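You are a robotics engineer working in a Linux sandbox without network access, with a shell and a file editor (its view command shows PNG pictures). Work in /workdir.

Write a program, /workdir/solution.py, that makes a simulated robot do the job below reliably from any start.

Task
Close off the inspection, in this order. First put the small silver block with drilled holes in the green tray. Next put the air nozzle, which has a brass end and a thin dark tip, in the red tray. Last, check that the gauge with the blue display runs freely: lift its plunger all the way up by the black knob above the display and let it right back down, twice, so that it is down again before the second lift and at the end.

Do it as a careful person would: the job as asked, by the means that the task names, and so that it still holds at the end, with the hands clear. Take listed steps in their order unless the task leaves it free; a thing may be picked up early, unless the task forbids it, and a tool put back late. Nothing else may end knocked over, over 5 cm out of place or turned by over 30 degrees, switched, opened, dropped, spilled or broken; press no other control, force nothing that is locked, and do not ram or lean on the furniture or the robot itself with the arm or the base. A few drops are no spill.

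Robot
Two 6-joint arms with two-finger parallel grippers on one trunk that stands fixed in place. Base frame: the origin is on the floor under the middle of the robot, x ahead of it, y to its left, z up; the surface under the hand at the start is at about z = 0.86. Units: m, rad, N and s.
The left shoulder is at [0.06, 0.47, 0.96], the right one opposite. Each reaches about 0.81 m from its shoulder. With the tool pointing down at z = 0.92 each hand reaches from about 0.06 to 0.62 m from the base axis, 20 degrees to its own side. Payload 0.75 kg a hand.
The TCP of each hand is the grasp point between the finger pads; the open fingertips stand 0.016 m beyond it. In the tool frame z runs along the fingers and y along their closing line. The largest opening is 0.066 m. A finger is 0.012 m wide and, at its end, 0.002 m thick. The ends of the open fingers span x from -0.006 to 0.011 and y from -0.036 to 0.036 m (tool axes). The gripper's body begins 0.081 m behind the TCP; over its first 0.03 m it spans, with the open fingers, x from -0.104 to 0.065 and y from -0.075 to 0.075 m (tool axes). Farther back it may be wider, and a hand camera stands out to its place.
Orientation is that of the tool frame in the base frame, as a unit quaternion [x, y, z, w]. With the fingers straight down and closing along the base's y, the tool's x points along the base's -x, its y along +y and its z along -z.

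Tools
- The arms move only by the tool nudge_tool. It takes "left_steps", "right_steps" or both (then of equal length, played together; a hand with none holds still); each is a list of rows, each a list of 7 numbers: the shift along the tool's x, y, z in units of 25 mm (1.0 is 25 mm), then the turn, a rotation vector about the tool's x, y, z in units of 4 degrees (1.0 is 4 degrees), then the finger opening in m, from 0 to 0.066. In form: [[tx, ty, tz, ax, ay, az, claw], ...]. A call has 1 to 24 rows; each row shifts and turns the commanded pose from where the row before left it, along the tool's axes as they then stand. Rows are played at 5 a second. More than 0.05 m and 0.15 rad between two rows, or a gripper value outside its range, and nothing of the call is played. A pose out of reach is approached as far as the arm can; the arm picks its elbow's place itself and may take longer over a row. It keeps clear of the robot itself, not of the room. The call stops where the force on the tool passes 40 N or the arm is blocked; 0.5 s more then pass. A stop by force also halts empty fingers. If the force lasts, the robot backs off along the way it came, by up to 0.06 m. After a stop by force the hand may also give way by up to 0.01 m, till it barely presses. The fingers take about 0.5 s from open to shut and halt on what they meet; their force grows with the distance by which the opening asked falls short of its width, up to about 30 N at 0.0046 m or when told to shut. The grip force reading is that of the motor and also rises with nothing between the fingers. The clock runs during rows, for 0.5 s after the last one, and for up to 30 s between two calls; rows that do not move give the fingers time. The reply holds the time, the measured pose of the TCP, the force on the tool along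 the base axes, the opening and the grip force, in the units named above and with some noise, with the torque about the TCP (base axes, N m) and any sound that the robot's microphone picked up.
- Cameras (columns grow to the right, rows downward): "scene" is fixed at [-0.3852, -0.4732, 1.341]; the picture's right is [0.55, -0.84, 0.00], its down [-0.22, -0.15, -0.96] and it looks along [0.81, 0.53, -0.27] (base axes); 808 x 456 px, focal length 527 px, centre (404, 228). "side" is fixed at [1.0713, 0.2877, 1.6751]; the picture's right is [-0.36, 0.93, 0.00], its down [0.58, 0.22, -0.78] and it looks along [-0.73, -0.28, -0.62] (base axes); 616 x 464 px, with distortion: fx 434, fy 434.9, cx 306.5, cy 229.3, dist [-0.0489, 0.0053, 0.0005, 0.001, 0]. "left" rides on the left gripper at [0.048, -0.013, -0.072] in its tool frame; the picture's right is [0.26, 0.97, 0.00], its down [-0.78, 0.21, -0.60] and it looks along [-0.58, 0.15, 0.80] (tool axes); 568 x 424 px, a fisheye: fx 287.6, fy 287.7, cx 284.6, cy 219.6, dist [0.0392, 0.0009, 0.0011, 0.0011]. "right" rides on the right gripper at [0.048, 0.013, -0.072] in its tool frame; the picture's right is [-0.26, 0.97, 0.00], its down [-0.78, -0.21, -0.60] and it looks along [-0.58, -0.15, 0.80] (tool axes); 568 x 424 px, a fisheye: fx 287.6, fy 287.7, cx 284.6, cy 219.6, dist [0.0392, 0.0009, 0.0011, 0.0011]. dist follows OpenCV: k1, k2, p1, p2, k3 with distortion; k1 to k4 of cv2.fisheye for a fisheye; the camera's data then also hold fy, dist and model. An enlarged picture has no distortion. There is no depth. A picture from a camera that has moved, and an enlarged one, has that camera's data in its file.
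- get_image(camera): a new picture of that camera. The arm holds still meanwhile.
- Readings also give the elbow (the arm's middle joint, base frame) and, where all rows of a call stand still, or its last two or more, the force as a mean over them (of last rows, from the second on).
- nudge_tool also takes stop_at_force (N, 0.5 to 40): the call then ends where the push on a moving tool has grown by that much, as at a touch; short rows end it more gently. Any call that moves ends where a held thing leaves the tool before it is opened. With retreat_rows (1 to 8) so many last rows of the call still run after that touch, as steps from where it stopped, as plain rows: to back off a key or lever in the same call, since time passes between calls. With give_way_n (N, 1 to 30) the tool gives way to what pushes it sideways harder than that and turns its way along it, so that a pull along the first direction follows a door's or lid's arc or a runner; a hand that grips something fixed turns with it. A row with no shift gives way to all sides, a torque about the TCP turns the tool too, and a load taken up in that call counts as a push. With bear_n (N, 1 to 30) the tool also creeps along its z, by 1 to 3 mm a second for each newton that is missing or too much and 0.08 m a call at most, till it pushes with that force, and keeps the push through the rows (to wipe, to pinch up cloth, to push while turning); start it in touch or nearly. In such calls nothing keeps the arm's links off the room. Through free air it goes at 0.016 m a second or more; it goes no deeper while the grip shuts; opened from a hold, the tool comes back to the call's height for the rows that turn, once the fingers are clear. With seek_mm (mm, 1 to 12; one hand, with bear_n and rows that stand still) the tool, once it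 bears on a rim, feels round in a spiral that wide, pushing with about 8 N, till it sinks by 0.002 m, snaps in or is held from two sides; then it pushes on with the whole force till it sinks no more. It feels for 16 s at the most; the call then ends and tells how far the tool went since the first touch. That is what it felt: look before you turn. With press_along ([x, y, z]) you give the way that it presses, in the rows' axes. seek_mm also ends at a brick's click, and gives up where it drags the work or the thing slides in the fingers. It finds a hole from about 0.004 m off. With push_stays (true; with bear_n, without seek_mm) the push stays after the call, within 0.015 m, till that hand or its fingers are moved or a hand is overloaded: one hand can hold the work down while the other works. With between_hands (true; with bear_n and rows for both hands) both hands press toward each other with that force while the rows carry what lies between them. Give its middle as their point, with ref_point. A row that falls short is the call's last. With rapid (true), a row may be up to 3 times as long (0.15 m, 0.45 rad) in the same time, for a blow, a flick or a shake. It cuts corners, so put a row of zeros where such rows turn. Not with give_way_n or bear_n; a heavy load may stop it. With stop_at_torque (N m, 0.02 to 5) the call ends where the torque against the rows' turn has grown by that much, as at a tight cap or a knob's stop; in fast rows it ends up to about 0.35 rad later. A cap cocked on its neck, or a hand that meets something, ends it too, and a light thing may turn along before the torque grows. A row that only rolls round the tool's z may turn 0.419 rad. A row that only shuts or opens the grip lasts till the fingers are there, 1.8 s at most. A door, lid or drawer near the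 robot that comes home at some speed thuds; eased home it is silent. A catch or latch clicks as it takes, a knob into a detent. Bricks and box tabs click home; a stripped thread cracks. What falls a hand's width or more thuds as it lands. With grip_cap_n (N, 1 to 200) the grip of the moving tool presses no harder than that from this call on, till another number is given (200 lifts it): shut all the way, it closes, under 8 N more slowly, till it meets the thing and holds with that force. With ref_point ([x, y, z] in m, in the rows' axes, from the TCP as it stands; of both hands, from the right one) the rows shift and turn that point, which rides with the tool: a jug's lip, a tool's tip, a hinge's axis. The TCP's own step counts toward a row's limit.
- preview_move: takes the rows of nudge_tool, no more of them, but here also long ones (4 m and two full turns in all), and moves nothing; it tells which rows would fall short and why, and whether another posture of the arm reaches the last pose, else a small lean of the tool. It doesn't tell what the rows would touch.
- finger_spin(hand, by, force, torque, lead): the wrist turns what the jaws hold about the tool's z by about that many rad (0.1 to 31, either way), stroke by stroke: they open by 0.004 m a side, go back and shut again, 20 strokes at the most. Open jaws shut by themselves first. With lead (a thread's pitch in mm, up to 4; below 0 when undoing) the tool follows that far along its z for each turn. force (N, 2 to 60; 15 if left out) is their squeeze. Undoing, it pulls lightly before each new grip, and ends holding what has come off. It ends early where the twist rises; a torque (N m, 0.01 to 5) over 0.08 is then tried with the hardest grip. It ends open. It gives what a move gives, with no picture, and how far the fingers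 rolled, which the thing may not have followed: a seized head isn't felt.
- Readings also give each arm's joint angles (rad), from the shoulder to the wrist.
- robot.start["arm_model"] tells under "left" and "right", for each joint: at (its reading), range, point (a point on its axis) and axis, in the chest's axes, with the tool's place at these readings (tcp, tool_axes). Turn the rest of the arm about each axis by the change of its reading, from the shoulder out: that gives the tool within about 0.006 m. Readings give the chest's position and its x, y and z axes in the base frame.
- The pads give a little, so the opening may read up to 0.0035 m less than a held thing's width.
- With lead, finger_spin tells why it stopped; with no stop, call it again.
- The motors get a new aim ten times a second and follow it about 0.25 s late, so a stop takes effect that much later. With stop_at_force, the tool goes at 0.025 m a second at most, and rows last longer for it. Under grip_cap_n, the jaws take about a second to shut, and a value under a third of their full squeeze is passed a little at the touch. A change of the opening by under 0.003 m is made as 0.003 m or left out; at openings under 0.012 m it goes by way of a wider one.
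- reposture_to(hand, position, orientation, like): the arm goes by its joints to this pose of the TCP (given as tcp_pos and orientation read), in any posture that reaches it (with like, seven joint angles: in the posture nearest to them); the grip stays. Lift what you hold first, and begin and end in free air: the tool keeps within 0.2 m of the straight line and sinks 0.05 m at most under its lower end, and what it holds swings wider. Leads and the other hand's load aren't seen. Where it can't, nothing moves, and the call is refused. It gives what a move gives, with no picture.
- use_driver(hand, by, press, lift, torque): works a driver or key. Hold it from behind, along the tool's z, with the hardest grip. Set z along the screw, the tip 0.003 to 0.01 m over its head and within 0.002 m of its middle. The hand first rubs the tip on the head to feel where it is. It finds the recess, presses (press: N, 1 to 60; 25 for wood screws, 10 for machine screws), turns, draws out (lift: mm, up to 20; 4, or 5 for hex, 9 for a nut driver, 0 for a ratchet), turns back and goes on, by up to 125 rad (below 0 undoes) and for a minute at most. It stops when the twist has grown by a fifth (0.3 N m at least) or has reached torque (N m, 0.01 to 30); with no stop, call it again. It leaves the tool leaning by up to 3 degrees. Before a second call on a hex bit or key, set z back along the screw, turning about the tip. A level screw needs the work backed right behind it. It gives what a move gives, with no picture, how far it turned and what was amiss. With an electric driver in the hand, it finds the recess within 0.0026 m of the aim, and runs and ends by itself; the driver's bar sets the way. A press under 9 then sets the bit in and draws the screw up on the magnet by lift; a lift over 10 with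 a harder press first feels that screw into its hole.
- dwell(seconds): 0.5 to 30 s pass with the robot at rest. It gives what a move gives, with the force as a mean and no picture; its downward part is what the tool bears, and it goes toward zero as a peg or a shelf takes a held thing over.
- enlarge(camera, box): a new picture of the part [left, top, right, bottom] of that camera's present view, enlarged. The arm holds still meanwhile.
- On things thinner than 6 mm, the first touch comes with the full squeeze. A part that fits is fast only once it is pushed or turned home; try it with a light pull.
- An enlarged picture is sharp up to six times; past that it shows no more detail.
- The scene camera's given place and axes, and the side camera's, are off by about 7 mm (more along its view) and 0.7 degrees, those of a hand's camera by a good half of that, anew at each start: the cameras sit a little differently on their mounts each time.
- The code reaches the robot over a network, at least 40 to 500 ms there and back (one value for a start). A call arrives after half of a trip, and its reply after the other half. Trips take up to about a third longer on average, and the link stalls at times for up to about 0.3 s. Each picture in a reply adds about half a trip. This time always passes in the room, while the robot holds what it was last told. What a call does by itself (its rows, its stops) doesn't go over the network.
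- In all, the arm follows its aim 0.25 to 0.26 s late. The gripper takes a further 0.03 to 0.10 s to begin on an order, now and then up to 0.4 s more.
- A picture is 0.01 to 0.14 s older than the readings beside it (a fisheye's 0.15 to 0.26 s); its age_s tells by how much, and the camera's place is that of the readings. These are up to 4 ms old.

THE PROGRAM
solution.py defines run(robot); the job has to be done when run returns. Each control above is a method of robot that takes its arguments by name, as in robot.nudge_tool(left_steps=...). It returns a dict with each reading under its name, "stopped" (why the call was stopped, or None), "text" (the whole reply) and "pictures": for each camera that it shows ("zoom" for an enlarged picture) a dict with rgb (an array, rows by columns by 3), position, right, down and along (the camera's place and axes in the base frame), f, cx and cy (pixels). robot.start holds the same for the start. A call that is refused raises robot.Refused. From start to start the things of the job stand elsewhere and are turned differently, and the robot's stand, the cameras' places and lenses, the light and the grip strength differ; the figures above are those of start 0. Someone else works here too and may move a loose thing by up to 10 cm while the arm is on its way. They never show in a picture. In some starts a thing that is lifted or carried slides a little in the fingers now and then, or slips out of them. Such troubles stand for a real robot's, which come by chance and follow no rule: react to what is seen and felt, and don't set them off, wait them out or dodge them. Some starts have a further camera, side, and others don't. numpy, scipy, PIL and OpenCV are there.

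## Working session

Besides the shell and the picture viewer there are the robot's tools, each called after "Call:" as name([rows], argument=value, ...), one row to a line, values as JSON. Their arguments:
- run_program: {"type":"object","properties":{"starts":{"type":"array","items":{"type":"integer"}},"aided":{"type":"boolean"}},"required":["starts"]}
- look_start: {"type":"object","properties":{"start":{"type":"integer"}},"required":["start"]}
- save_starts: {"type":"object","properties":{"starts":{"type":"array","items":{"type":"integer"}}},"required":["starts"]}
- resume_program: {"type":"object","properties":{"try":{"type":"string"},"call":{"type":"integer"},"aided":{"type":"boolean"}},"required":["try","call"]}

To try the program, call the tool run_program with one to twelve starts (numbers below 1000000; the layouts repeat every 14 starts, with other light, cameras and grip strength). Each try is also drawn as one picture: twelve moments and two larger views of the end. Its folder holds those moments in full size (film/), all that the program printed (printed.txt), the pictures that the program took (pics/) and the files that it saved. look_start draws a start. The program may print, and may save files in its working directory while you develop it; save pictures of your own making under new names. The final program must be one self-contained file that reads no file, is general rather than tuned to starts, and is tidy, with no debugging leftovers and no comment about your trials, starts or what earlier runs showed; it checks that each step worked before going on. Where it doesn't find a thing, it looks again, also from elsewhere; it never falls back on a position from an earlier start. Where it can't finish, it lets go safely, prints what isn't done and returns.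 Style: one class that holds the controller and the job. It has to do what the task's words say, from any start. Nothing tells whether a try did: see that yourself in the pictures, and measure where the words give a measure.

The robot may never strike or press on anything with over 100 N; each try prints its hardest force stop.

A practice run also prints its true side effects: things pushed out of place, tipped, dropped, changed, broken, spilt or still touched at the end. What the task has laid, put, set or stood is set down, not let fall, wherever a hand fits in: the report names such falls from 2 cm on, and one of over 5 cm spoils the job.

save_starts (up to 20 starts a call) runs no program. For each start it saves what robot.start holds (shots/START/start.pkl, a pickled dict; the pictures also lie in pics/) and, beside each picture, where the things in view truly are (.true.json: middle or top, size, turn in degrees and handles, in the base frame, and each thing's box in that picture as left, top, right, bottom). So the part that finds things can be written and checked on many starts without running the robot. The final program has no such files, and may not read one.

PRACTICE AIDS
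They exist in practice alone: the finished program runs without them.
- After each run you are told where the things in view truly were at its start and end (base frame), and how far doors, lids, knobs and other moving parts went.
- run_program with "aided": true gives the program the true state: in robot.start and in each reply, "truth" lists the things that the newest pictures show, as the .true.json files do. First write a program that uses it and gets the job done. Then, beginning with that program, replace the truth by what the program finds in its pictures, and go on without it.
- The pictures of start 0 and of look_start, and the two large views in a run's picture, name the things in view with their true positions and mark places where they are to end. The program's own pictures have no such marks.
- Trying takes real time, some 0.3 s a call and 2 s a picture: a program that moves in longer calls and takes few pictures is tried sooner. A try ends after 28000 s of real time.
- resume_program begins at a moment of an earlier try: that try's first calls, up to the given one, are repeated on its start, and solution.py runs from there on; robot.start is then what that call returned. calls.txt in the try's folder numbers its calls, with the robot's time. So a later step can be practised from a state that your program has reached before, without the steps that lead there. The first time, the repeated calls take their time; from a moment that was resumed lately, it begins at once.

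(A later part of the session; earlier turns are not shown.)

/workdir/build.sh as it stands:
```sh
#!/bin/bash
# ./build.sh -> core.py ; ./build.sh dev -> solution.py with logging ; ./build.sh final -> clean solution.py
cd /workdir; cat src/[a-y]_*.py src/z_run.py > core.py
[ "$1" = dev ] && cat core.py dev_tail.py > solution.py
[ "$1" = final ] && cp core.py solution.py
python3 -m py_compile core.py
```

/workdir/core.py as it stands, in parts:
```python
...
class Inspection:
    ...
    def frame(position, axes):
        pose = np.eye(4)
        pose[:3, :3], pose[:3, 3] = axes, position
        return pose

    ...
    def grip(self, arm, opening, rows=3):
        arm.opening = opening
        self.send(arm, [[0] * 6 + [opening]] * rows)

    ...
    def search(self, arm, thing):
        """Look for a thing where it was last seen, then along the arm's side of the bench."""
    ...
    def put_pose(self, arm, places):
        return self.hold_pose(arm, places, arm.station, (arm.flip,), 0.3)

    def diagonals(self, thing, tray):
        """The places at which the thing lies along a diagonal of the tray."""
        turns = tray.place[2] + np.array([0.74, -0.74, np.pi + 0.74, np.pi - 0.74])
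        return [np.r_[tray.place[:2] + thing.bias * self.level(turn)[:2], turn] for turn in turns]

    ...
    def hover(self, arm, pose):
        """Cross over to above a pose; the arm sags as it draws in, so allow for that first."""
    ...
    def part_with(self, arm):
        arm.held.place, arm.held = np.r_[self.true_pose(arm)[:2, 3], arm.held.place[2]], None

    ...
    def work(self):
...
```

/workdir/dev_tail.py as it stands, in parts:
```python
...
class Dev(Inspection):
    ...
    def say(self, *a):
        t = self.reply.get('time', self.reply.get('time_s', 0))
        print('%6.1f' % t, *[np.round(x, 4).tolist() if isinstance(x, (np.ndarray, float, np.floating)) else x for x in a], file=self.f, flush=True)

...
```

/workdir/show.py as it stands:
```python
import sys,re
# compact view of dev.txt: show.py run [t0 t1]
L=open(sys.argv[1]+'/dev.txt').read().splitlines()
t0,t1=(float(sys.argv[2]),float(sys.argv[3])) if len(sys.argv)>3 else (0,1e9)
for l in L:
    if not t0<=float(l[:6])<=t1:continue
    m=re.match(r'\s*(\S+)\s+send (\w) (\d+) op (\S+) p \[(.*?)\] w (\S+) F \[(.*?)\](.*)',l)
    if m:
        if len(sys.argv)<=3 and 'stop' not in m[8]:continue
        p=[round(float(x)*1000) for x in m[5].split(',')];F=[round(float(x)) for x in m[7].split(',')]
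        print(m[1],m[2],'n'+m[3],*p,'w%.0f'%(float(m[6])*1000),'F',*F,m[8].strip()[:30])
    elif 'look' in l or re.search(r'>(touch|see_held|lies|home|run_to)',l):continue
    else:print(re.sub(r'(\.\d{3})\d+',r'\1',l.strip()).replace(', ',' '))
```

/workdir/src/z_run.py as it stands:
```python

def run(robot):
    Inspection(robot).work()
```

Call:
run_program(starts=[9,108,109,111,112,113], aided=true)

```text
start 9: the program ran to its end; ended at 362 s after 252 calls; force stops 0; side effects: none; picture: runs/009_start9/film.png
truly, at the start (base frame, m): drilled aluminium block middle [0.299, -0.174, 0.866], turned -123.0 degrees; green pass tray middle [0.353, -0.341, 0.875], turned -156.0 degrees; brass air nozzle middle [0.38, -0.169, 0.867], turned -134.0 degrees; red reject tray middle [0.359, 0.092, 0.875], turned -156.0 degrees; gauge plunger middle [0.7, -0.24, 0.985], slid to -0.0 (shut 0.0, open 0.04); parts scale tare button middle [0.514, -0.465, 0.879], slid to -0.0 (shut 0.0, open 0.002); scorched ring middle [0.51, 0.31, 0.863], turned -90.0 degrees; blue rag middle [0.549, -0.594, 0.863], its own corners [[0.49, -0.545, 0.861], [0.489, -0.55, 0.863], [0.491, -0.551, 0.865], [0.494, -0.546, 0.866]], 27% lying open; spring clip middle [0.532, 0.648, 0.866], turned 88.0 degrees; parts scale middle [0.6, -0.41, 0.869], turned -90.0 degrees; insulating tape middle [0.52, -0.26, 0.869], turned -90.0 degrees; socket screw middle [0.485, 0.229, 0.865], turned -102.0 degrees; spring clip middle [0.55, 0.65, 0.866], turned -92.0 degrees; scorched ring middle [0.56, 0.298, 0.863], turned -90.0 degrees; yellow clip tray middle [0.55, 0.67, 0.875], turned -90.0 degrees; spring clip middle [0.568, 0.648, 0.866], turned -87.0 degrees
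truly, at the end (base frame, m): drilled aluminium block middle [0.353, -0.339, 0.87], turned -114.0 degrees; green pass tray middle [0.353, -0.341, 0.875], turned -156.0 degrees; brass air nozzle middle [0.36, 0.091, 0.871], turned -19.0 degrees; red reject tray middle [0.359, 0.091, 0.875], turned -156.0 degrees; gauge plunger middle [0.7, -0.24, 0.985], slid to -0.0 (shut 0.0, open 0.04); parts scale tare button middle [0.514, -0.465, 0.879], slid to -0.0 (shut 0.0, open 0.002); scorched ring middle [0.51, 0.31, 0.863], turned -90.0 degrees; blue rag middle [0.549, -0.594, 0.863], its own corners [[0.49, -0.545, 0.861], [0.489, -0.55, 0.863], [0.491, -0.551, 0.865], [0.494, -0.546, 0.866]], 27% lying open; socket screw middle [0.485, 0.229, 0.865], turned -102.0 degrees; parts scale middle [0.6, -0.41, 0.869], turned -90.0 degrees; scorched ring middle [0.56, 0.298, 0.863], turned -90.0 degrees; insulating tape middle [0.52, -0.26, 0.869], turned -90.0 degrees; yellow clip tray middle [0.55, 0.67, 0.875], turned -90.0 degrees; push-in fitting middle [0.67, 0.44, 0.91], turned -90.0 degrees
truly, parts that move: gauge plunger slides from 0 (shut) to 40 (open) mm: -0 at the start, -0 to 40 on the way, -0 at the end; parts scale tare button slides from 0 (shut) to 2 (open) mm: -0 at the start, -0 to -0 on the way, -0 at the end; throttle knob turns from -90 (shut) to 90 (open) degrees: 90 at the start, 90 to 90 on the way, 90 at the end; test cylinder rod slides from 0 (shut) to 60 (open) mm: 0 at the start, 0 to 0 on the way, 0 at the end; hand valve lever turns from -20 (shut) to 20 (open) degrees: -20 at the start, -20 to -20 on the way, -20 at the end
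The inspection is closed off.

start 108: the program ran to its end; ended at 294 s after 246 calls; force stops 1, the hardest at 40 N; side effects: none; picture: runs/009_start108/film.png
truly, at the start (base frame, m): drilled aluminium block middle [0.246, -0.236, 0.866], turned -71.0 degrees; green pass tray middle [0.368, -0.453, 0.875], turned -131.0 degrees; brass air nozzle middle [0.406, -0.143, 0.867], turned -30.0 degrees; red reject tray middle [0.332, 0.091, 0.875], turned -165.0 degrees; gauge plunger middle [0.7, -0.29, 0.985], slid to -0.0 (shut 0.0, open 0.04); parts scale tare button middle [0.514, -0.515, 0.879], slid to -0.0 (shut 0.0, open 0.002); spring clip middle [0.515, 0.596, 0.866], turned -85.0 degrees; spring clip middle [0.532, 0.598, 0.866], turned 88.0 degrees; insulating tape middle [0.52, -0.31, 0.869], turned -90.0 degrees; spring clip middle [0.514, 0.645, 0.866], turned 91.0 degrees; spring clip middle [0.55, 0.6, 0.866], turned -92.0 degrees; yellow clip tray middle [0.55, 0.62, 0.875], turned -90.0 degrees; spring clip middle [0.532, 0.645, 0.866], turned -89.0 degrees; parts scale middle [0.6, -0.46, 0.869], turned -90.0 degrees; spring clip middle [0.568, 0.598, 0.866], turned -87.0 degrees; scorched ring middle [0.51, 0.26, 0.863], turned -90.0 degrees
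truly, at the end (base frame, m): drilled aluminium block middle [0.366, -0.453, 0.87], turned -89.0 degrees; green pass tray middle [0.369, -0.453, 0.875], turned -131.0 degrees; brass air nozzle middle [0.339, 0.091, 0.871], turned -27.0 degrees; red reject tray middle [0.336, 0.092, 0.875], turned -166.0 degrees; gauge plunger middle [0.7, -0.29, 0.985], slid to -0.0 (shut 0.0, open 0.04); parts scale tare button middle [0.514, -0.515, 0.879], slid to -0.0 (shut 0.0, open 0.002); spring clip middle [0.515, 0.596, 0.866], turned -85.0 degrees; insulating tape middle [0.52, -0.31, 0.869], turned -90.0 degrees; spring clip middle [0.532, 0.598, 0.866], turned 88.0 degrees; spring clip middle [0.514, 0.645, 0.866], turned 91.0 degrees; spring clip middle [0.55, 0.6, 0.866], turned -92.0 degrees; yellow clip tray middle [0.55, 0.62, 0.875], turned -90.0 degrees; parts scale middle [0.6, -0.46, 0.869], turned -90.0 degrees; blue rag middle [0.549, -0.644, 0.863], its own corners [[0.49, -0.595, 0.861], [0.489, -0.6, 0.863], [0.491, -0.601, 0.865], [0.494, -0.596, 0.866]], 27% lying open; scorched ring middle [0.51, 0.26, 0.863], turned -90.0 degrees
truly, parts that move: gauge plunger slides from 0 (shut) to 40 (open) mm: -0 at the start, -0 to 40 on the way, -0 at the end; parts scale tare button slides from 0 (shut) to 2 (open) mm: -0 at the start, -0 to -0 on the way, -0 at the end; throttle knob turns from -90 (shut) to 90 (open) degrees: 90 at the start, 90 to 90 on the way, 90 at the end; test cylinder rod slides from 0 (shut) to 60 (open) mm: 0 at the start, 0 to 0 on the way, 0 at the end; hand valve lever turns from -20 (shut) to 20 (open) degrees: -20 at the start, -20 to -20 on the way, -20 at the end
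The inspection is closed off.

start 109: the program ran to its end; ended at 289 s after 229 calls; force stops 0; side effects: none; picture: runs/009_start109/film.png
truly, at the start (base frame, m): drilled aluminium block middle [0.224, -0.177, 0.866], turned 129.0 degrees; green pass tray middle [0.383, -0.269, 0.875], turned 119.0 degrees; brass air nozzle middle [0.394, -0.099, 0.867], turned -15.0 degrees; red reject tray middle [0.394, 0.162, 0.875], turned 32.0 degrees; gauge plunger middle [0.7, -0.19, 0.985], slid to -0.0 (shut 0.0, open 0.04); parts scale tare button middle [0.514, -0.415, 0.879], slid to -0.0 (shut 0.0, open 0.002); scorched ring middle [0.51, 0.36, 0.863], turned -90.0 degrees; blue rag middle [0.549, -0.544, 0.863], its own corners [[0.49, -0.495, 0.861], [0.489, -0.5, 0.863], [0.491, -0.501, 0.865], [0.494, -0.496, 0.866]], 27% lying open; socket screw middle [0.485, 0.279, 0.865], turned -102.0 degrees; scorched ring middle [0.56, 0.348, 0.863], turned -90.0 degrees; parts scale middle [0.6, -0.36, 0.869], turned -90.0 degrees; socket screw middle [0.572, 0.298, 0.865], turned -21.0 degrees; socket screw middle [0.537, 0.254, 0.865], turned -66.0 degrees; push-in fitting middle [0.67, 0.49, 0.91], turned -90.0 degrees; insulating tape middle [0.52, -0.21, 0.869], turned -90.0 degrees; spring clip middle [0.55, 0.7, 0.866], turned -92.0 degrees
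truly, at the end (base frame, m): drilled aluminium block middle [0.379, -0.274, 0.87], turned 161.0 degrees; green pass tray middle [0.378, -0.274, 0.875], turned 119.0 degrees; brass air nozzle middle [0.397, 0.163, 0.871], turned -10.0 degrees; red reject tray middle [0.394, 0.162, 0.875], turned 32.0 degrees; gauge plunger middle [0.7, -0.19, 0.985], slid to -0.0 (shut 0.0, open 0.04); parts scale tare button middle [0.514, -0.415, 0.879], slid to -0.0 (shut 0.0, open 0.002); scorched ring middle [0.51, 0.36, 0.863], turned -90.0 degrees; blue rag middle [0.549, -0.544, 0.863], its own corners [[0.49, -0.495, 0.861], [0.489, -0.5, 0.863], [0.491, -0.501, 0.865], [0.494, -0.496, 0.866]], 27% lying open; socket screw middle [0.485, 0.279, 0.865], turned -102.0 degrees; scorched ring middle [0.56, 0.348, 0.863], turned -90.0 degrees; parts scale middle [0.6, -0.36, 0.869], turned -90.0 degrees; socket screw middle [0.537, 0.254, 0.865], turned -66.0 degrees; socket screw middle [0.572, 0.298, 0.865], turned -21.0 degrees
truly, parts that move: gauge plunger slides from 0 (shut) to 40 (open) mm: -0 at the start, -0 to 40 on the way, -0 at the end; parts scale tare button slides from 0 (shut) to 2 (open) mm: -0 at the start, -0 to -0 on the way, -0 at the end; throttle knob turns from -90 (shut) to 90 (open) degrees: 90 at the start, 90 to 90 on the way, 90 at the end; test cylinder rod slides from 0 (shut) to 60 (open) mm: 0 at the start, 0 to 0 on the way, 0 at the end; hand valve lever turns from -20 (shut) to 20 (open) degrees: -20 at the start, -20 to -20 on the way, -20 at the end
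The inspection is closed off.

start 111: the program ran to its end; ended at 313 s after 194 calls; force stops 1, the hardest at 40 N; side effects: none; picture: runs/009_start111/film.png
truly, at the start (base frame, m): drilled aluminium block middle [0.247, 0.03, 0.866], turned 137.0 degrees; green pass tray middle [0.298, -0.279, 0.875], turned -14.0 degrees; brass air nozzle middle [0.306, -0.07, 0.867], turned -40.0 degrees; red reject tray middle [0.343, 0.185, 0.875], turned 28.0 degrees; gauge plunger middle [0.7, -0.19, 0.985], slid to -0.0 (shut 0.0, open 0.04); parts scale tare button middle [0.514, -0.415, 0.879], slid to -0.0 (shut 0.0, open 0.002); scorched ring middle [0.51, 0.36, 0.863], turned -90.0 degrees; blue rag middle [0.549, -0.544, 0.863], its own corners [[0.49, -0.495, 0.861], [0.489, -0.5, 0.863], [0.491, -0.501, 0.865], [0.494, -0.496, 0.866]], 27% lying open; socket screw middle [0.485, 0.279, 0.865], turned -102.0 degrees; scorched ring middle [0.56, 0.348, 0.863], turned -90.0 degrees; parts scale middle [0.6, -0.36, 0.869], turned -90.0 degrees; socket screw middle [0.572, 0.298, 0.865], turned -21.0 degrees; socket screw middle [0.537, 0.254, 0.865], turned -66.0 degrees; spring clip middle [0.532, 0.698, 0.866], turned 88.0 degrees; push-in fitting middle [0.67, 0.49, 0.91], turned -90.0 degrees; insulating tape middle [0.52, -0.21, 0.869], turned -90.0 degrees
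truly, at the end (base frame, m): drilled aluminium block middle [0.295, -0.281, 0.87], turned 123.0 degrees; green pass tray middle [0.294, -0.282, 0.875], turned -14.0 degrees; brass air nozzle middle [0.348, 0.178, 0.871], turned -13.0 degrees; red reject tray middle [0.345, 0.183, 0.875], turned 28.0 degrees; gauge plunger middle [0.7, -0.19, 0.985], slid to -0.0 (shut 0.0, open 0.04); parts scale tare button middle [0.514, -0.415, 0.879], slid to -0.0 (shut 0.0, open 0.002); scorched ring middle [0.51, 0.36, 0.863], turned -90.0 degrees; blue rag middle [0.549, -0.544, 0.863], its own corners [[0.49, -0.495, 0.861], [0.489, -0.5, 0.863], [0.491, -0.501, 0.865], [0.494, -0.496, 0.866]], 27% lying open; socket screw middle [0.485, 0.279, 0.865], turned -102.0 degrees; scorched ring middle [0.56, 0.348, 0.863], turned -90.0 degrees; parts scale middle [0.6, -0.36, 0.869], turned -90.0 degrees; socket screw middle [0.537, 0.254, 0.865], turned -66.0 degrees; socket screw middle [0.572, 0.298, 0.865], turned -21.0 degrees
truly, parts that move: gauge plunger slides from 0 (shut) to 40 (open) mm: -0 at the start, -0 to 40 on the way, -0 at the end; parts scale tare button slides from 0 (shut) to 2 (open) mm: -0 at the start, -0 to -0 on the way, -0 at the end; throttle knob turns from -90 (shut) to 90 (open) degrees: 90 at the start, 90 to 90 on the way, 90 at the end; test cylinder rod slides from 0 (shut) to 60 (open) mm: 0 at the start, 0 to 0 on the way, 0 at the end; hand valve lever turns from -20 (shut) to 20 (open) degrees: -20 at the start, -20 to -20 on the way, -20 at the end
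The inspection is closed off.

start 112: the program ran to its end; ended at 274 s after 238 calls; force stops 1, the hardest at 40 N; side effects: none; picture: runs/009_start112/film.png
truly, at the start (base frame, m): drilled aluminium block middle [0.297, -0.226, 0.866], turned 103.0 degrees; green pass tray middle [0.419, -0.267, 0.875], turned 178.0 degrees; brass air nozzle middle [0.337, -0.122, 0.867], turned 92.0 degrees; red reject tray middle [0.34, 0.121, 0.875], turned 24.0 degrees; gauge plunger middle [0.7, -0.19, 0.985], slid to -0.0 (shut 0.0, open 0.04); parts scale tare button middle [0.514, -0.415, 0.879], slid to -0.0 (shut 0.0, open 0.002); scorched ring middle [0.51, 0.36, 0.863], turned -90.0 degrees; blue rag middle [0.549, -0.544, 0.863], its own corners [[0.49, -0.495, 0.861], [0.489, -0.5, 0.863], [0.491, -0.501, 0.865], [0.494, -0.496, 0.866]], 27% lying open; socket screw middle [0.485, 0.279, 0.865], turned -102.0 degrees; scorched ring middle [0.56, 0.348, 0.863], turned -90.0 degrees; parts scale middle [0.6, -0.36, 0.869], turned -90.0 degrees; socket screw middle [0.572, 0.298, 0.865], turned -21.0 degrees; socket screw middle [0.537, 0.254, 0.865], turned -66.0 degrees; spring clip middle [0.532, 0.698, 0.866], turned 88.0 degrees; push-in fitting middle [0.67, 0.49, 0.91], turned -90.0 degrees; insulating tape middle [0.52, -0.21, 0.869], turned -90.0 degrees
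truly, at the end (base frame, m): drilled aluminium block middle [0.417, -0.271, 0.87], turned 135.0 degrees; green pass tray middle [0.414, -0.272, 0.875], turned 178.0 degrees; brass air nozzle middle [0.341, 0.122, 0.871], turned -19.0 degrees; red reject tray middle [0.34, 0.122, 0.875], turned 24.0 degrees; gauge plunger middle [0.7, -0.19, 0.985], slid to -0.0 (shut 0.0, open 0.04); parts scale tare button middle [0.514, -0.415, 0.879], slid to -0.0 (shut 0.0, open 0.002); scorched ring middle [0.51, 0.36, 0.863], turned -90.0 degrees; socket screw middle [0.485, 0.279, 0.865], turned -102.0 degrees; blue rag middle [0.549, -0.544, 0.863], its own corners [[0.49, -0.495, 0.861], [0.489, -0.5, 0.863], [0.491, -0.501, 0.865], [0.494, -0.496, 0.866]], 27% lying open; scorched ring middle [0.56, 0.348, 0.863], turned -90.0 degrees; socket screw middle [0.537, 0.254, 0.865], turned -66.0 degrees; socket screw middle [0.572, 0.298, 0.865], turned -21.0 degrees; parts scale middle [0.6, -0.36, 0.869], turned -90.0 degrees
truly, parts that move: gauge plunger slides from 0 (shut) to 40 (open) mm: -0 at the start, -0 to 40 on the way, -0 at the end; parts scale tare button slides from 0 (shut) to 2 (open) mm: -0 at the start, -0 to -0 on the way, -0 at the end; throttle knob turns from -90 (shut) to 90 (open) degrees: 90 at the start, 90 to 90 on the way, 90 at the end; test cylinder rod slides from 0 (shut) to 60 (open) mm: 0 at the start, 0 to 0 on the way, 0 at the end; hand valve lever turns from -20 (shut) to 20 (open) degrees: -20 at the start, -20 to -20 on the way, -20 at the end
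The inspection is closed off.

start 113: the program ran to its end; ended at 267 s after 242 calls; force stops 2, the hardest at 40 N; side effects: none; picture: runs/009_start113/film.png
truly, at the start (base frame, m): drilled aluminium block middle [0.234, -0.223, 0.866], turned 57.0 degrees; green pass tray middle [0.395, -0.328, 0.875], turned -99.0 degrees; brass air nozzle middle [0.259, -0.108, 0.867], turned 120.0 degrees; red reject tray middle [0.393, 0.161, 0.875], turned 101.0 degrees; gauge plunger middle [0.7, -0.19, 0.985], slid to -0.0 (shut 0.0, open 0.04); parts scale tare button middle [0.514, -0.415, 0.879], slid to -0.0 (shut 0.0, open 0.002); scorched ring middle [0.51, 0.36, 0.863], turned -90.0 degrees; blue rag middle [0.549, -0.544, 0.863], its own corners [[0.49, -0.495, 0.861], [0.489, -0.5, 0.863], [0.491, -0.501, 0.865], [0.494, -0.496, 0.866]], 27% lying open; socket screw middle [0.485, 0.279, 0.865], turned -102.0 degrees; scorched ring middle [0.56, 0.348, 0.863], turned -90.0 degrees; parts scale middle [0.6, -0.36, 0.869], turned -90.0 degrees; socket screw middle [0.572, 0.298, 0.865], turned -21.0 degrees; socket screw middle [0.537, 0.254, 0.865], turned -66.0 degrees; push-in fitting middle [0.67, 0.49, 0.91], turned -90.0 degrees; insulating tape middle [0.52, -0.21, 0.869], turned -90.0 degrees
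truly, at the end (base frame, m): drilled aluminium block middle [0.393, -0.328, 0.87], turned 37.0 degrees; green pass tray middle [0.391, -0.329, 0.875], turned -100.0 degrees; brass air nozzle middle [0.394, 0.164, 0.871], turned 57.0 degrees; red reject tray middle [0.389, 0.163, 0.875], turned 100.0 degrees; gauge plunger middle [0.7, -0.19, 0.985], slid to -0.0 (shut 0.0, open 0.04); parts scale tare button middle [0.514, -0.415, 0.879], slid to -0.0 (shut 0.0, open 0.002); scorched ring middle [0.51, 0.36, 0.863], turned -90.0 degrees; socket screw middle [0.485, 0.279, 0.865], turned -102.0 degrees; blue rag middle [0.549, -0.544, 0.863], its own corners [[0.49, -0.495, 0.861], [0.489, -0.5, 0.863], [0.491, -0.501, 0.865], [0.494, -0.496, 0.866]], 27% lying open; scorched ring middle [0.56, 0.348, 0.863], turned -90.0 degrees; socket screw middle [0.537, 0.254, 0.865], turned -66.0 degrees; socket screw middle [0.572, 0.298, 0.865], turned -21.0 degrees; parts scale middle [0.6, -0.36, 0.869], turned -90.0 degrees
truly, parts that move: gauge plunger slides from 0 (shut) to 40 (open) mm: -0 at the start, -0 to 40 on the way, -0 at the end; parts scale tare button slides from 0 (shut) to 2 (open) mm: -0 at the start, -0 to -0 on the way, -0 at the end; throttle knob turns from -90 (shut) to 90 (open) degrees: 90 at the start, 90 to 90 on the way, 90 at the end; test cylinder rod slides from 0 (shut) to 60 (open) mm: 0 at the start, 0 to 0 on the way, 0 at the end; hand valve lever turns from -20 (shut) to 20 (open) degrees: -20 at the start, -20 to -20 on the way, -20 at the end
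The inspection is closed off.
```

```bash
cd /workdir; cat > ev.py <<'EOF'
import sys,glob,re
# unusual events per run
for run in sorted(glob.glob(sys.argv[1])):
    L=open(run+'/dev.txt').read().splitlines()
    print('==',run[5:],'picks',sum('>pick' in l for l in L),'searches',sum('>search' in l for l in L),'strokes',[round(float(l.split()[-1])*1000) for l in L if '<stroke' in l],'gaps',[round(float(l.split()[-1])*1000) for l in L if '<touch_down' in l])
    for l in L:
        if 'TEXT' in l or re.search(r'\] [A-Za-z].*lag',l.split(' F ')[-1]) or ('False' in l and ('spot' in l or 'calib' in l)): print('  ',re.sub(r'(\.\d{3})\d+',r'\1',l.strip())[:int(sys.argv[2]) if len(sys.argv)>2 else 150])
EOF
python3 ev.py 'runs/009*'
```

```text
== 009_start108 picks 3 searches 6 strokes [41, 41] gaps [2, 2, 2, 1, -1, 0]
   263.5    send r 3 op 0.000 p [0.699, -0.288, 1.088] w 0.020 F [0.4, 2.1, -1.3] stopped in row 3 (right hand): the force on the tool passed its limit a
== 009_start109 picks 3 searches 6 strokes [40, 40] gaps [1, 2, 2, 1, 1, 1]
== 009_start111 picks 2 searches 5 strokes [40, 41] gaps [3, 2, 4, 4]
   276.2    send r 3 op 0.000 p [0.695, -0.191, 1.083] w 0.020 F [8.2, 3.0, 1.4] stopped in row 3 (right hand): the force on the tool passed its limit at
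== 009_start112 picks 3 searches 6 strokes [41, 41] gaps [0, -2, 0, 0, 0, 1]
   245.5    send r 3 op 0.000 p [0.709, -0.204, 1.079] w 0.020 F [9.8, 4.9, 5.1] stopped in row 3 (right hand): the force on the tool passed its limit at
== 009_start113 picks 3 searches 6 strokes [41, 41] gaps [2, 6, 2, 2, 0, 0]
   194.4    send r 3 op 0.000 p [0.701, -0.183, 1.085] w 0.019 F [13.6, 6.1, 5.0] stopped in row 3 (right hand): the force on the tool passed its limit a
   240.6    send r 3 op 0.000 p [0.701, -0.182, 1.086] w 0.019 F [13.3, 6.3, 5.4] stopped in row 3 (right hand): the force on the tool passed its limit a
== 009_start9 picks 4 searches 6 strokes [41, 41] gaps [2, 2, 3, 1, 2, -1, 0]
   47.9    send r 4 op 0.000 p [0.294, -0.175, 0.907] w 0.000 F [2.8, 3.1, 0.8] stopped in row 4 (right hand): the held thing left the tool; the commande
   47.9    TEXT ow: [0.133, -0.376, 1.241] | right joints allow a turn about the tool's z of: [3.142, -2.967] | chest position: [-0.000, -0.0, 0.96] | ch
```

```bash
cd /workdir && python3 show.py runs/009_start9 40 75 | cut -c1-170; grep -n -i -E "slip|fell|fall|drop|thud" -r runs/009_start9/*.txt | cut -c1-260 | head; ls runs/009_start9
```

```text
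40.5 r n1 298 -172 881 w42 F 1 1 6 lag-3
41.7 r n1 299 -171 878 w42 F 1 -2 9 lag-3
42.7 r n1 299 -171 878 w42 F 4 4 18 lag-6
43.8 r n1 299 -171 878 w42 F 1 1 7 lag-1
43.8 <touch_down 0.001
45.4 r n3 298 -171 878 w21 F -2 -4 2 lag-1
47.9 r n4 295 -175 908 w0 F 3 3 1 stopped in row 4 (right hand):
47.9    TEXT ow: [0.133 -0.376 1.241] | right joints allow a turn about the tool's z of: [3.142 -2.967] | chest position: [-0.000 -0.0 0.96] | chest axes: [[1.0 0.0 0.0] 
47.9 <pick None
47.9 >set_down right
47.9 <set_down None
47.9 >search right block
49.9 r n6 267 -210 1060 w66 F 2 1 -8 lag10
51.0 r n1 266 -210 1062 w66 F 3 3 -6 lag8
51.0  spot 6 block True [0.290 -0.176 1.068] truth [0.292 -0.177 0.866] -2.08 0
51.0 <search
51.0  spot 6 green tray True [0.351 -0.339 0.426] truth [0.353 -0.341 0.875] -2.72 0
51.0 <lies_in False
51.0 >pick right block
52.7 r n1 267 -209 1060 w66 F 10 11 6 lag4
54.8 r n5 292 -175 932 w66 F 2 1 6 lag-6
55.8 r n1 291 -175 917 w66 F -9 -12 -2 lag-1
56.9 r n1 291 -175 917 w66 F -8 -10 0 lag-1
56.9  spot 7 block True [0.290 -0.176 1.082] truth [0.292 -0.177 0.866] -2.08 0
56.9 <home_in [0.291 -0.173 0.876]
58.8 r n2 294 -171 912 w42 F 1 -2 5 lag-5
60.0 r n2 292 -172 904 w42 F 2 1 8 lag-6
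61.4 r n2 291 -175 895 w42 F 2 1 6 lag-6
62.6 r n2 291 -173 886 w42 F 0 1 8 lag-6
63.9 r n2 291 -172 881 w42 F 1 2 6 lag-6
65.0 r n1 291 -173 878 w42 F 0 2 7 lag-6
66.2 r n1 292 -173 878 w42 F 4 7 17 lag-9
67.2 r n1 292 -174 878 w42 F -1 -1 0 lag-4
67.2 <touch_down 0.001
68.9 r n3 291 -174 878 w21 F 2 5 6 lag-4
70.5 r n4 289 -179 909 w21 F 0 2 -10 lag11
71.9 r n2 292 -174 924 w21 F 1 2 -10 lag11
71.9 <pick None
72.9 r n1 292 -174 927 w21 F 1 0 -10 lag11
75.0 r n6 352 -330 930 w21 F 13 7 -1 lag3
calls.txt
dev.txt
film
film.png
pics
printed.txt
solution.py
views.pkl
```

```bash
cd /workdir && python3 show.py runs/009_start113 170 215 | cut -c1-170
```

```text
171.6 r n12 610 -214 1053 w66 F -19 -7 -6 lag1
172.3 r n1 610 -214 1053 w66 F -19 -7 -7 lag1
172.3  gauge [0.690 -0.182 0.995] [0.703 -0.182 1.041] truth [[0.7 -0.19 1.042]] -0.0
173.5 r n2 645 -204 1053 w66 F -22 -10 -7 lag3
174.2 r n1 645 -204 1053 w66 F -22 -10 -6 lag3
174.2  gauge [0.690 -0.182 0.994] [0.703 -0.181 1.040] truth [[0.7 -0.19 1.042]] -0.0
174.2 >stroke right
175.5 r n3 656 -201 1050 w50 F 22 11 1 lag24
176.7 r n3 670 -198 1083 w50 F -21 -9 -5 lag0
178.0 r n4 691 -186 1050 w50 F -23 -10 -5 lag1
179.0 r n2 700 -184 1046 w50 F -23 -10 -4 lag2
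180.5 r n3 700 -183 1046 w20 F -17 -7 0 lag2
181.7 r n3 700 -183 1046 w20 F -22 -8 -4 lag8
182.8 r n3 700 -183 1049 w20 F -29 -12 -6 lag11
184.0 r n3 700 -184 1050 w20 F -12 -5 -5 lag16
185.1 r n3 700 -183 1053 w20 F -17 -7 -8 lag19
186.2 r n3 700 -183 1059 w20 F -25 -10 -8 lag19
187.4 r n3 701 -183 1063 w20 F -22 -9 -10 lag21
188.5 r n3 701 -183 1067 w20 F -23 -9 -10 lag23
189.7 r n3 701 -183 1070 w20 F -18 -7 -9 lag25
190.8 r n3 701 -183 1077 w20 F -17 -7 -8 lag25
192.0 r n3 701 -183 1085 w20 F -28 -12 -10 lag23
193.1 r n3 701 -183 1086 w20 F -22 -8 -14 lag28
194.4 r n3 701 -183 1085 w20 F 14 6 5 stopped in row 3 (right hand):
195.6 r n3 701 -183 1085 w20 F -10 -4 -9 lag7
196.7 r n3 701 -183 1086 w20 F -21 -9 -17 lag11
197.9 r n3 701 -183 1086 w20 F -26 -12 -20 lag17
199.0 r n3 701 -183 1087 w20 F -26 -11 -22 lag23
199.8 r n1 701 -183 1086 w20 F -25 -11 -21 lag23
199.8 <run_to_stop 0.040 [0.419 0.651 0.0 0.857 -0.017 0.59 -0.037] 0.04
201.0 r n3 701 -183 1086 w20 F 13 6 1 lag17
202.2 r n3 702 -183 1079 w20 F 22 11 7 lag18
203.3 r n3 702 -182 1075 w20 F 20 9 6 lag17
204.5 r n3 702 -183 1069 w20 F 18 8 6 lag16
205.6 r n3 702 -183 1062 w20 F 20 8 2 lag18
206.8 r n3 701 -182 1058 w20 F 22 11 4 lag15
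207.9 r n3 702 -183 1054 w20 F 22 10 3 lag14
209.1 r n3 701 -183 1049 w20 F 24 10 3 lag12
210.2 r n3 701 -183 1047 w20 F 17 7 3 lag9
211.4 r n3 701 -182 1046 w20 F 13 5 6 lag3
212.5 r n3 701 -183 1046 w20 F 20 8 8 lag-3
213.3 r n1 701 -183 1046 w20 F 19 7 8 lag-3
213.3 <run_to_stop 0.040 [0.419 0.637 0.0 1.045 -0.028 0.368 -0.026] -0.0
214.9 r n3 701 -183 1044 w66 F 14 5 3 lag-0
```

```bash
cd /workdir && cat > drop_tail.py <<'EOF'


class Drop(Dev):
    """development test: let go over the tray's rim, as a slip would"""
    done = set()

    def put_in(self, arm, tray):
        thing = arm.held
        if thing and thing.name not in self.done:
            self.done.add(thing.name)
            rng = np.random.default_rng(int(abs(self.robot.start['left_force'][0] * 1000 + tray.place[0] * 1e5)))
            pose = self.put_pose(arm, self.diagonals(thing, tray))
            way = np.r_[thing.place[:2] - tray.place[:2], 0]; way /= np.linalg.norm(way)
            d = rng.uniform(0.035, 0.075)
            self.hover(arm, self.frame(pose[:3, 3] + d * way, pose[:3, :3]))
            self.say('DROP False spot', thing.name, d)
            if arm.held:
                self.part_with(arm)
                self.grip(arm, thing.width + 0.008); self.grip(arm, 0.0)
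        super().put_in(arm, tray)

    def check_gauge(self):
        pass


def run(robot):
    d = Drop(robot)
    try:
        d.work()
    finally:
        pickle.dump((robot.start, d.views), open('views.pkl', 'wb'))
EOF
cat >> build.sh <<'EOF'
[ "$1" = drop ] && cat core.py dev_tail.py drop_tail.py > solution.py
true
EOF
./build.sh drop
```

```text
(no output)
```

Call:
run_program(starts=[115,116,117,124], aided=true)

```text
start 115: the program ran to its end; ended at 177 s after 145 calls; force stops 0; side effects: drilled aluminium block was let fall 5 cm into its place; picture: runs/010_start115/film.png
truly, at the start (base frame, m): drilled aluminium block middle [0.284, -0.057, 0.866], turned 169.0 degrees; green pass tray middle [0.402, -0.328, 0.875], turned 62.0 degrees; brass air nozzle middle [0.417, -0.123, 0.867], turned -124.0 degrees; red reject tray middle [0.282, 0.06, 0.875], turned -141.0 degrees; gauge plunger middle [0.7, -0.24, 0.985], slid to -0.0 (shut 0.0, open 0.04); parts scale tare button middle [0.514, -0.465, 0.879], slid to -0.0 (shut 0.0, open 0.002); scorched ring middle [0.51, 0.31, 0.863], turned -90.0 degrees; blue rag middle [0.549, -0.594, 0.863], its own corners [[0.49, -0.545, 0.861], [0.489, -0.55, 0.863], [0.491, -0.551, 0.865], [0.494, -0.546, 0.866]], 27% lying open; spring clip middle [0.532, 0.648, 0.866], turned 88.0 degrees; parts scale middle [0.6, -0.41, 0.869], turned -90.0 degrees; insulating tape middle [0.52, -0.26, 0.869], turned -90.0 degrees; socket screw middle [0.485, 0.229, 0.865], turned -102.0 degrees; spring clip middle [0.55, 0.65, 0.866], turned -92.0 degrees; scorched ring middle [0.56, 0.298, 0.863], turned -90.0 degrees; yellow clip tray middle [0.55, 0.67, 0.875], turned -90.0 degrees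; spring clip middle [0.568, 0.648, 0.866], turned -87.0 degrees
truly, at the end (base frame, m): drilled aluminium block middle [0.388, -0.312, 0.87], turned -105.0 degrees; green pass tray middle [0.401, -0.328, 0.875], turned 62.0 degrees; brass air nozzle middle [0.299, 0.045, 0.871], turned 1.0 degrees; red reject tray middle [0.29, 0.049, 0.875], turned -140.0 degrees; gauge plunger middle [0.7, -0.24, 0.985], slid to -0.0 (shut 0.0, open 0.04); parts scale tare button middle [0.514, -0.465, 0.879], slid to -0.0 (shut 0.0, open 0.002); scorched ring middle [0.51, 0.31, 0.863], turned -90.0 degrees; blue rag middle [0.549, -0.594, 0.863], its own corners [[0.49, -0.545, 0.861], [0.489, -0.55, 0.863], [0.491, -0.551, 0.865], [0.494, -0.546, 0.866]], 27% lying open; spring clip middle [0.532, 0.648, 0.866], turned 88.0 degrees; socket screw middle [0.485, 0.229, 0.865], turned -102.0 degrees; spring clip middle [0.55, 0.65, 0.866], turned -92.0 degrees; scorched ring middle [0.56, 0.298, 0.863], turned -90.0 degrees; parts scale middle [0.6, -0.41, 0.869], turned -90.0 degrees; yellow clip tray middle [0.55, 0.67, 0.875], turned -90.0 degrees; insulating tape middle [0.52, -0.26, 0.869], turned -90.0 degrees; spring clip middle [0.568, 0.648, 0.866], turned -87.0 degrees
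truly, parts that move: gauge plunger slides from 0 (shut) to 40 (open) mm: -0 at the start, -0 to -0 on the way, -0 at the end; parts scale tare button slides from 0 (shut) to 2 (open) mm: -0 at the start, -0 to -0 on the way, -0 at the end; throttle knob turns from -90 (shut) to 90 (open) degrees: 90 at the start, 90 to 90 on the way, 90 at the end
The inspection is closed off.

start 116: the program ran to its end; ended at 173 s after 108 calls; force stops 0; side effects: none; picture: runs/010_start116/film.png
truly, at the start (base frame, m): drilled aluminium block middle [0.316, -0.057, 0.866], turned 103.0 degrees; green pass tray middle [0.267, -0.28, 0.875], turned 119.0 degrees; brass air nozzle middle [0.422, -0.118, 0.867], turned 62.0 degrees; red reject tray middle [0.252, 0.076, 0.875], turned 72.0 degrees; gauge plunger middle [0.7, -0.19, 0.985], slid to -0.0 (shut 0.0, open 0.04); parts scale tare button middle [0.514, -0.415, 0.879], slid to -0.0 (shut 0.0, open 0.002); scorched ring middle [0.51, 0.36, 0.863], turned -90.0 degrees; blue rag middle [0.549, -0.544, 0.863], its own corners [[0.49, -0.495, 0.861], [0.489, -0.5, 0.863], [0.491, -0.501, 0.865], [0.494, -0.496, 0.866]], 27% lying open; socket screw middle [0.485, 0.279, 0.865], turned -102.0 degrees; scorched ring middle [0.56, 0.348, 0.863], turned -90.0 degrees; parts scale middle [0.6, -0.36, 0.869], turned -90.0 degrees; socket screw middle [0.537, 0.254, 0.865], turned -66.0 degrees; socket screw middle [0.572, 0.298, 0.865], turned -21.0 degrees; push-in fitting middle [0.67, 0.49, 0.91], turned -90.0 degrees; insulating tape middle [0.52, -0.21, 0.869], turned -90.0 degrees
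truly, at the end (base frame, m): drilled aluminium block middle [0.314, -0.213, 0.882], turned 177.0 degrees; green pass tray middle [0.267, -0.28, 0.875], turned 119.0 degrees; brass air nozzle middle [0.422, -0.118, 0.867], turned 62.0 degrees; red reject tray middle [0.252, 0.076, 0.875], turned 72.0 degrees; gauge plunger middle [0.7, -0.19, 0.985], slid to -0.0 (shut 0.0, open 0.04); parts scale tare button middle [0.514, -0.415, 0.879], slid to -0.0 (shut 0.0, open 0.002); scorched ring middle [0.51, 0.36, 0.863], turned -90.0 degrees; socket screw middle [0.485, 0.279, 0.865], turned -102.0 degrees; blue rag middle [0.549, -0.544, 0.863], its own corners [[0.49, -0.495, 0.861], [0.489, -0.5, 0.863], [0.491, -0.501, 0.865], [0.494, -0.496, 0.866]], 27% lying open; scorched ring middle [0.56, 0.348, 0.863], turned -90.0 degrees; parts scale middle [0.6, -0.36, 0.869], turned -90.0 degrees; socket screw middle [0.537, 0.254, 0.865], turned -66.0 degrees; socket screw middle [0.572, 0.298, 0.865], turned -21.0 degrees; push-in fitting middle [0.67, 0.49, 0.91], turned -90.0 degrees; insulating tape middle [0.52, -0.21, 0.869], turned -90.0 degrees
truly, parts that move: gauge plunger slides from 0 (shut) to 40 (open) mm: -0 at the start, -0 to -0 on the way, -0 at the end; parts scale tare button slides from 0 (shut) to 2 (open) mm: -0 at the start, -0 to -0 on the way, -0 at the end
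Stopped: the block could not be brought there. Not done: block into the green tray, nozzle into the red tray, gauge's plunger up and down twice.

start 117: the program ran to its end; ended at 125 s after 112 calls; force stops 0; side effects: none; picture: runs/010_start117/film.png
truly, at the start (base frame, m): drilled aluminium block middle [0.223, -0.194, 0.866], turned -179.0 degrees; green pass tray middle [0.317, -0.486, 0.875], turned 52.0 degrees; brass air nozzle middle [0.375, -0.153, 0.867], turned 12.0 degrees; red reject tray middle [0.319, 0.041, 0.875], turned 75.0 degrees; gauge plunger middle [0.7, -0.29, 0.985], slid to -0.0 (shut 0.0, open 0.04); parts scale tare button middle [0.514, -0.515, 0.879], slid to -0.0 (shut 0.0, open 0.002); spring clip middle [0.515, 0.596, 0.866], turned -85.0 degrees; spring clip middle [0.532, 0.598, 0.866], turned 88.0 degrees; insulating tape middle [0.52, -0.31, 0.869], turned -90.0 degrees; spring clip middle [0.514, 0.645, 0.866], turned 91.0 degrees; spring clip middle [0.55, 0.6, 0.866], turned -92.0 degrees; yellow clip tray middle [0.55, 0.62, 0.875], turned -90.0 degrees; spring clip middle [0.532, 0.645, 0.866], turned -89.0 degrees; parts scale middle [0.6, -0.46, 0.869], turned -90.0 degrees; scorched ring middle [0.51, 0.26, 0.863], turned -90.0 degrees; spring clip middle [0.568, 0.598, 0.866], turned -87.0 degrees
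truly, at the end (base frame, m): drilled aluminium block middle [0.323, -0.45, 0.884], turned 124.0 degrees; green pass tray middle [0.317, -0.487, 0.875], turned 52.0 degrees; brass air nozzle middle [0.375, -0.153, 0.867], turned 12.0 degrees; red reject tray middle [0.319, 0.041, 0.875], turned 75.0 degrees; gauge plunger middle [0.7, -0.29, 0.985], slid to -0.0 (shut 0.0, open 0.04); parts scale tare button middle [0.514, -0.515, 0.879], slid to -0.0 (shut 0.0, open 0.002); spring clip middle [0.515, 0.596, 0.866], turned -85.0 degrees; insulating tape middle [0.52, -0.31, 0.869], turned -90.0 degrees; spring clip middle [0.532, 0.598, 0.866], turned 88.0 degrees; spring clip middle [0.514, 0.645, 0.866], turned 91.0 degrees; parts scale middle [0.6, -0.46, 0.869], turned -90.0 degrees; spring clip middle [0.55, 0.6, 0.866], turned -92.0 degrees; yellow clip tray middle [0.55, 0.62, 0.875], turned -90.0 degrees; spring clip middle [0.532, 0.645, 0.866], turned -89.0 degrees; blue rag middle [0.549, -0.644, 0.863], its own corners [[0.49, -0.595, 0.861], [0.489, -0.6, 0.863], [0.491, -0.601, 0.865], [0.494, -0.596, 0.866]], 27% lying open; scorched ring middle [0.51, 0.26, 0.863], turned -90.0 degrees
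truly, parts that move: gauge plunger slides from 0 (shut) to 40 (open) mm: -0 at the start, -0 to -0 on the way, -0 at the end; parts scale tare button slides from 0 (shut) to 2 (open) mm: -0 at the start, -0 to -0 on the way, -0 at the end
Stopped: the block could not be brought there. Not done: block into the green tray, nozzle into the red tray, gauge's plunger up and down twice.

start 124: the program ran to its end; ended at 566 s after 475 calls; force stops 0; side effects: reject tray was pushed out of place; picture: runs/010_start124/film.png
truly, at the start (base frame, m): drilled aluminium block middle [0.421, -0.207, 0.866], turned 166.0 degrees; green pass tray middle [0.331, -0.346, 0.875], turned -103.0 degrees; brass air nozzle middle [0.381, -0.144, 0.867], turned 3.0 degrees; red reject tray middle [0.309, 0.051, 0.875], turned 58.0 degrees; gauge plunger middle [0.7, -0.24, 0.985], slid to -0.0 (shut 0.0, open 0.04); parts scale tare button middle [0.514, -0.465, 0.879], slid to -0.0 (shut 0.0, open 0.002); scorched ring middle [0.51, 0.31, 0.863], turned -90.0 degrees; blue rag middle [0.549, -0.594, 0.863], its own corners [[0.49, -0.545, 0.861], [0.489, -0.55, 0.863], [0.491, -0.551, 0.865], [0.494, -0.546, 0.866]], 27% lying open; spring clip middle [0.532, 0.648, 0.866], turned 88.0 degrees; insulating tape middle [0.52, -0.26, 0.869], turned -90.0 degrees; parts scale middle [0.6, -0.41, 0.869], turned -90.0 degrees; socket screw middle [0.485, 0.229, 0.865], turned -102.0 degrees; spring clip middle [0.55, 0.65, 0.866], turned -92.0 degrees; scorched ring middle [0.56, 0.298, 0.863], turned -90.0 degrees; yellow clip tray middle [0.55, 0.67, 0.875], turned -90.0 degrees; spring clip middle [0.568, 0.648, 0.866], turned -87.0 degrees
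truly, at the end (base frame, m): drilled aluminium block middle [0.349, -0.342, 0.87], turned -137.0 degrees; green pass tray middle [0.331, -0.345, 0.875], turned -103.0 degrees; brass air nozzle middle [0.337, -0.059, 0.867], turned 5.0 degrees; red reject tray middle [0.348, -0.001, 0.875], turned 5.0 degrees; gauge plunger middle [0.7, -0.24, 0.985], slid to -0.0 (shut 0.0, open 0.04); parts scale tare button middle [0.514, -0.465, 0.879], slid to -0.0 (shut 0.0, open 0.002); scorched ring middle [0.51, 0.31, 0.863], turned -90.0 degrees; spring clip middle [0.532, 0.648, 0.866], turned 88.0 degrees; blue rag middle [0.549, -0.594, 0.863], its own corners [[0.49, -0.545, 0.861], [0.489, -0.55, 0.863], [0.491, -0.551, 0.865], [0.494, -0.546, 0.866]], 27% lying open; socket screw middle [0.485, 0.229, 0.865], turned -102.0 degrees; spring clip middle [0.55, 0.65, 0.866], turned -92.0 degrees; scorched ring middle [0.56, 0.298, 0.863], turned -90.0 degrees; yellow clip tray middle [0.55, 0.67, 0.875], turned -90.0 degrees; spring clip middle [0.568, 0.648, 0.866], turned -87.0 degrees; spring clip middle [0.532, 0.695, 0.866], turned -89.0 degrees; parts scale middle [0.6, -0.41, 0.869], turned -90.0 degrees
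truly, parts that move: gauge plunger slides from 0 (shut) to 40 (open) mm: -0 at the start, -0 to -0 on the way, -0 at the end; parts scale tare button slides from 0 (shut) to 2 (open) mm: -0 at the start, -0 to -0 on the way, -0 at the end; throttle knob turns from -90 (shut) to 90 (open) degrees: 90 at the start, 90 to 90 on the way, 90 at the end
Stopped: the nozzle could not be brought there. Not done: nozzle into the red tray, gauge's plunger up and down twice.
```

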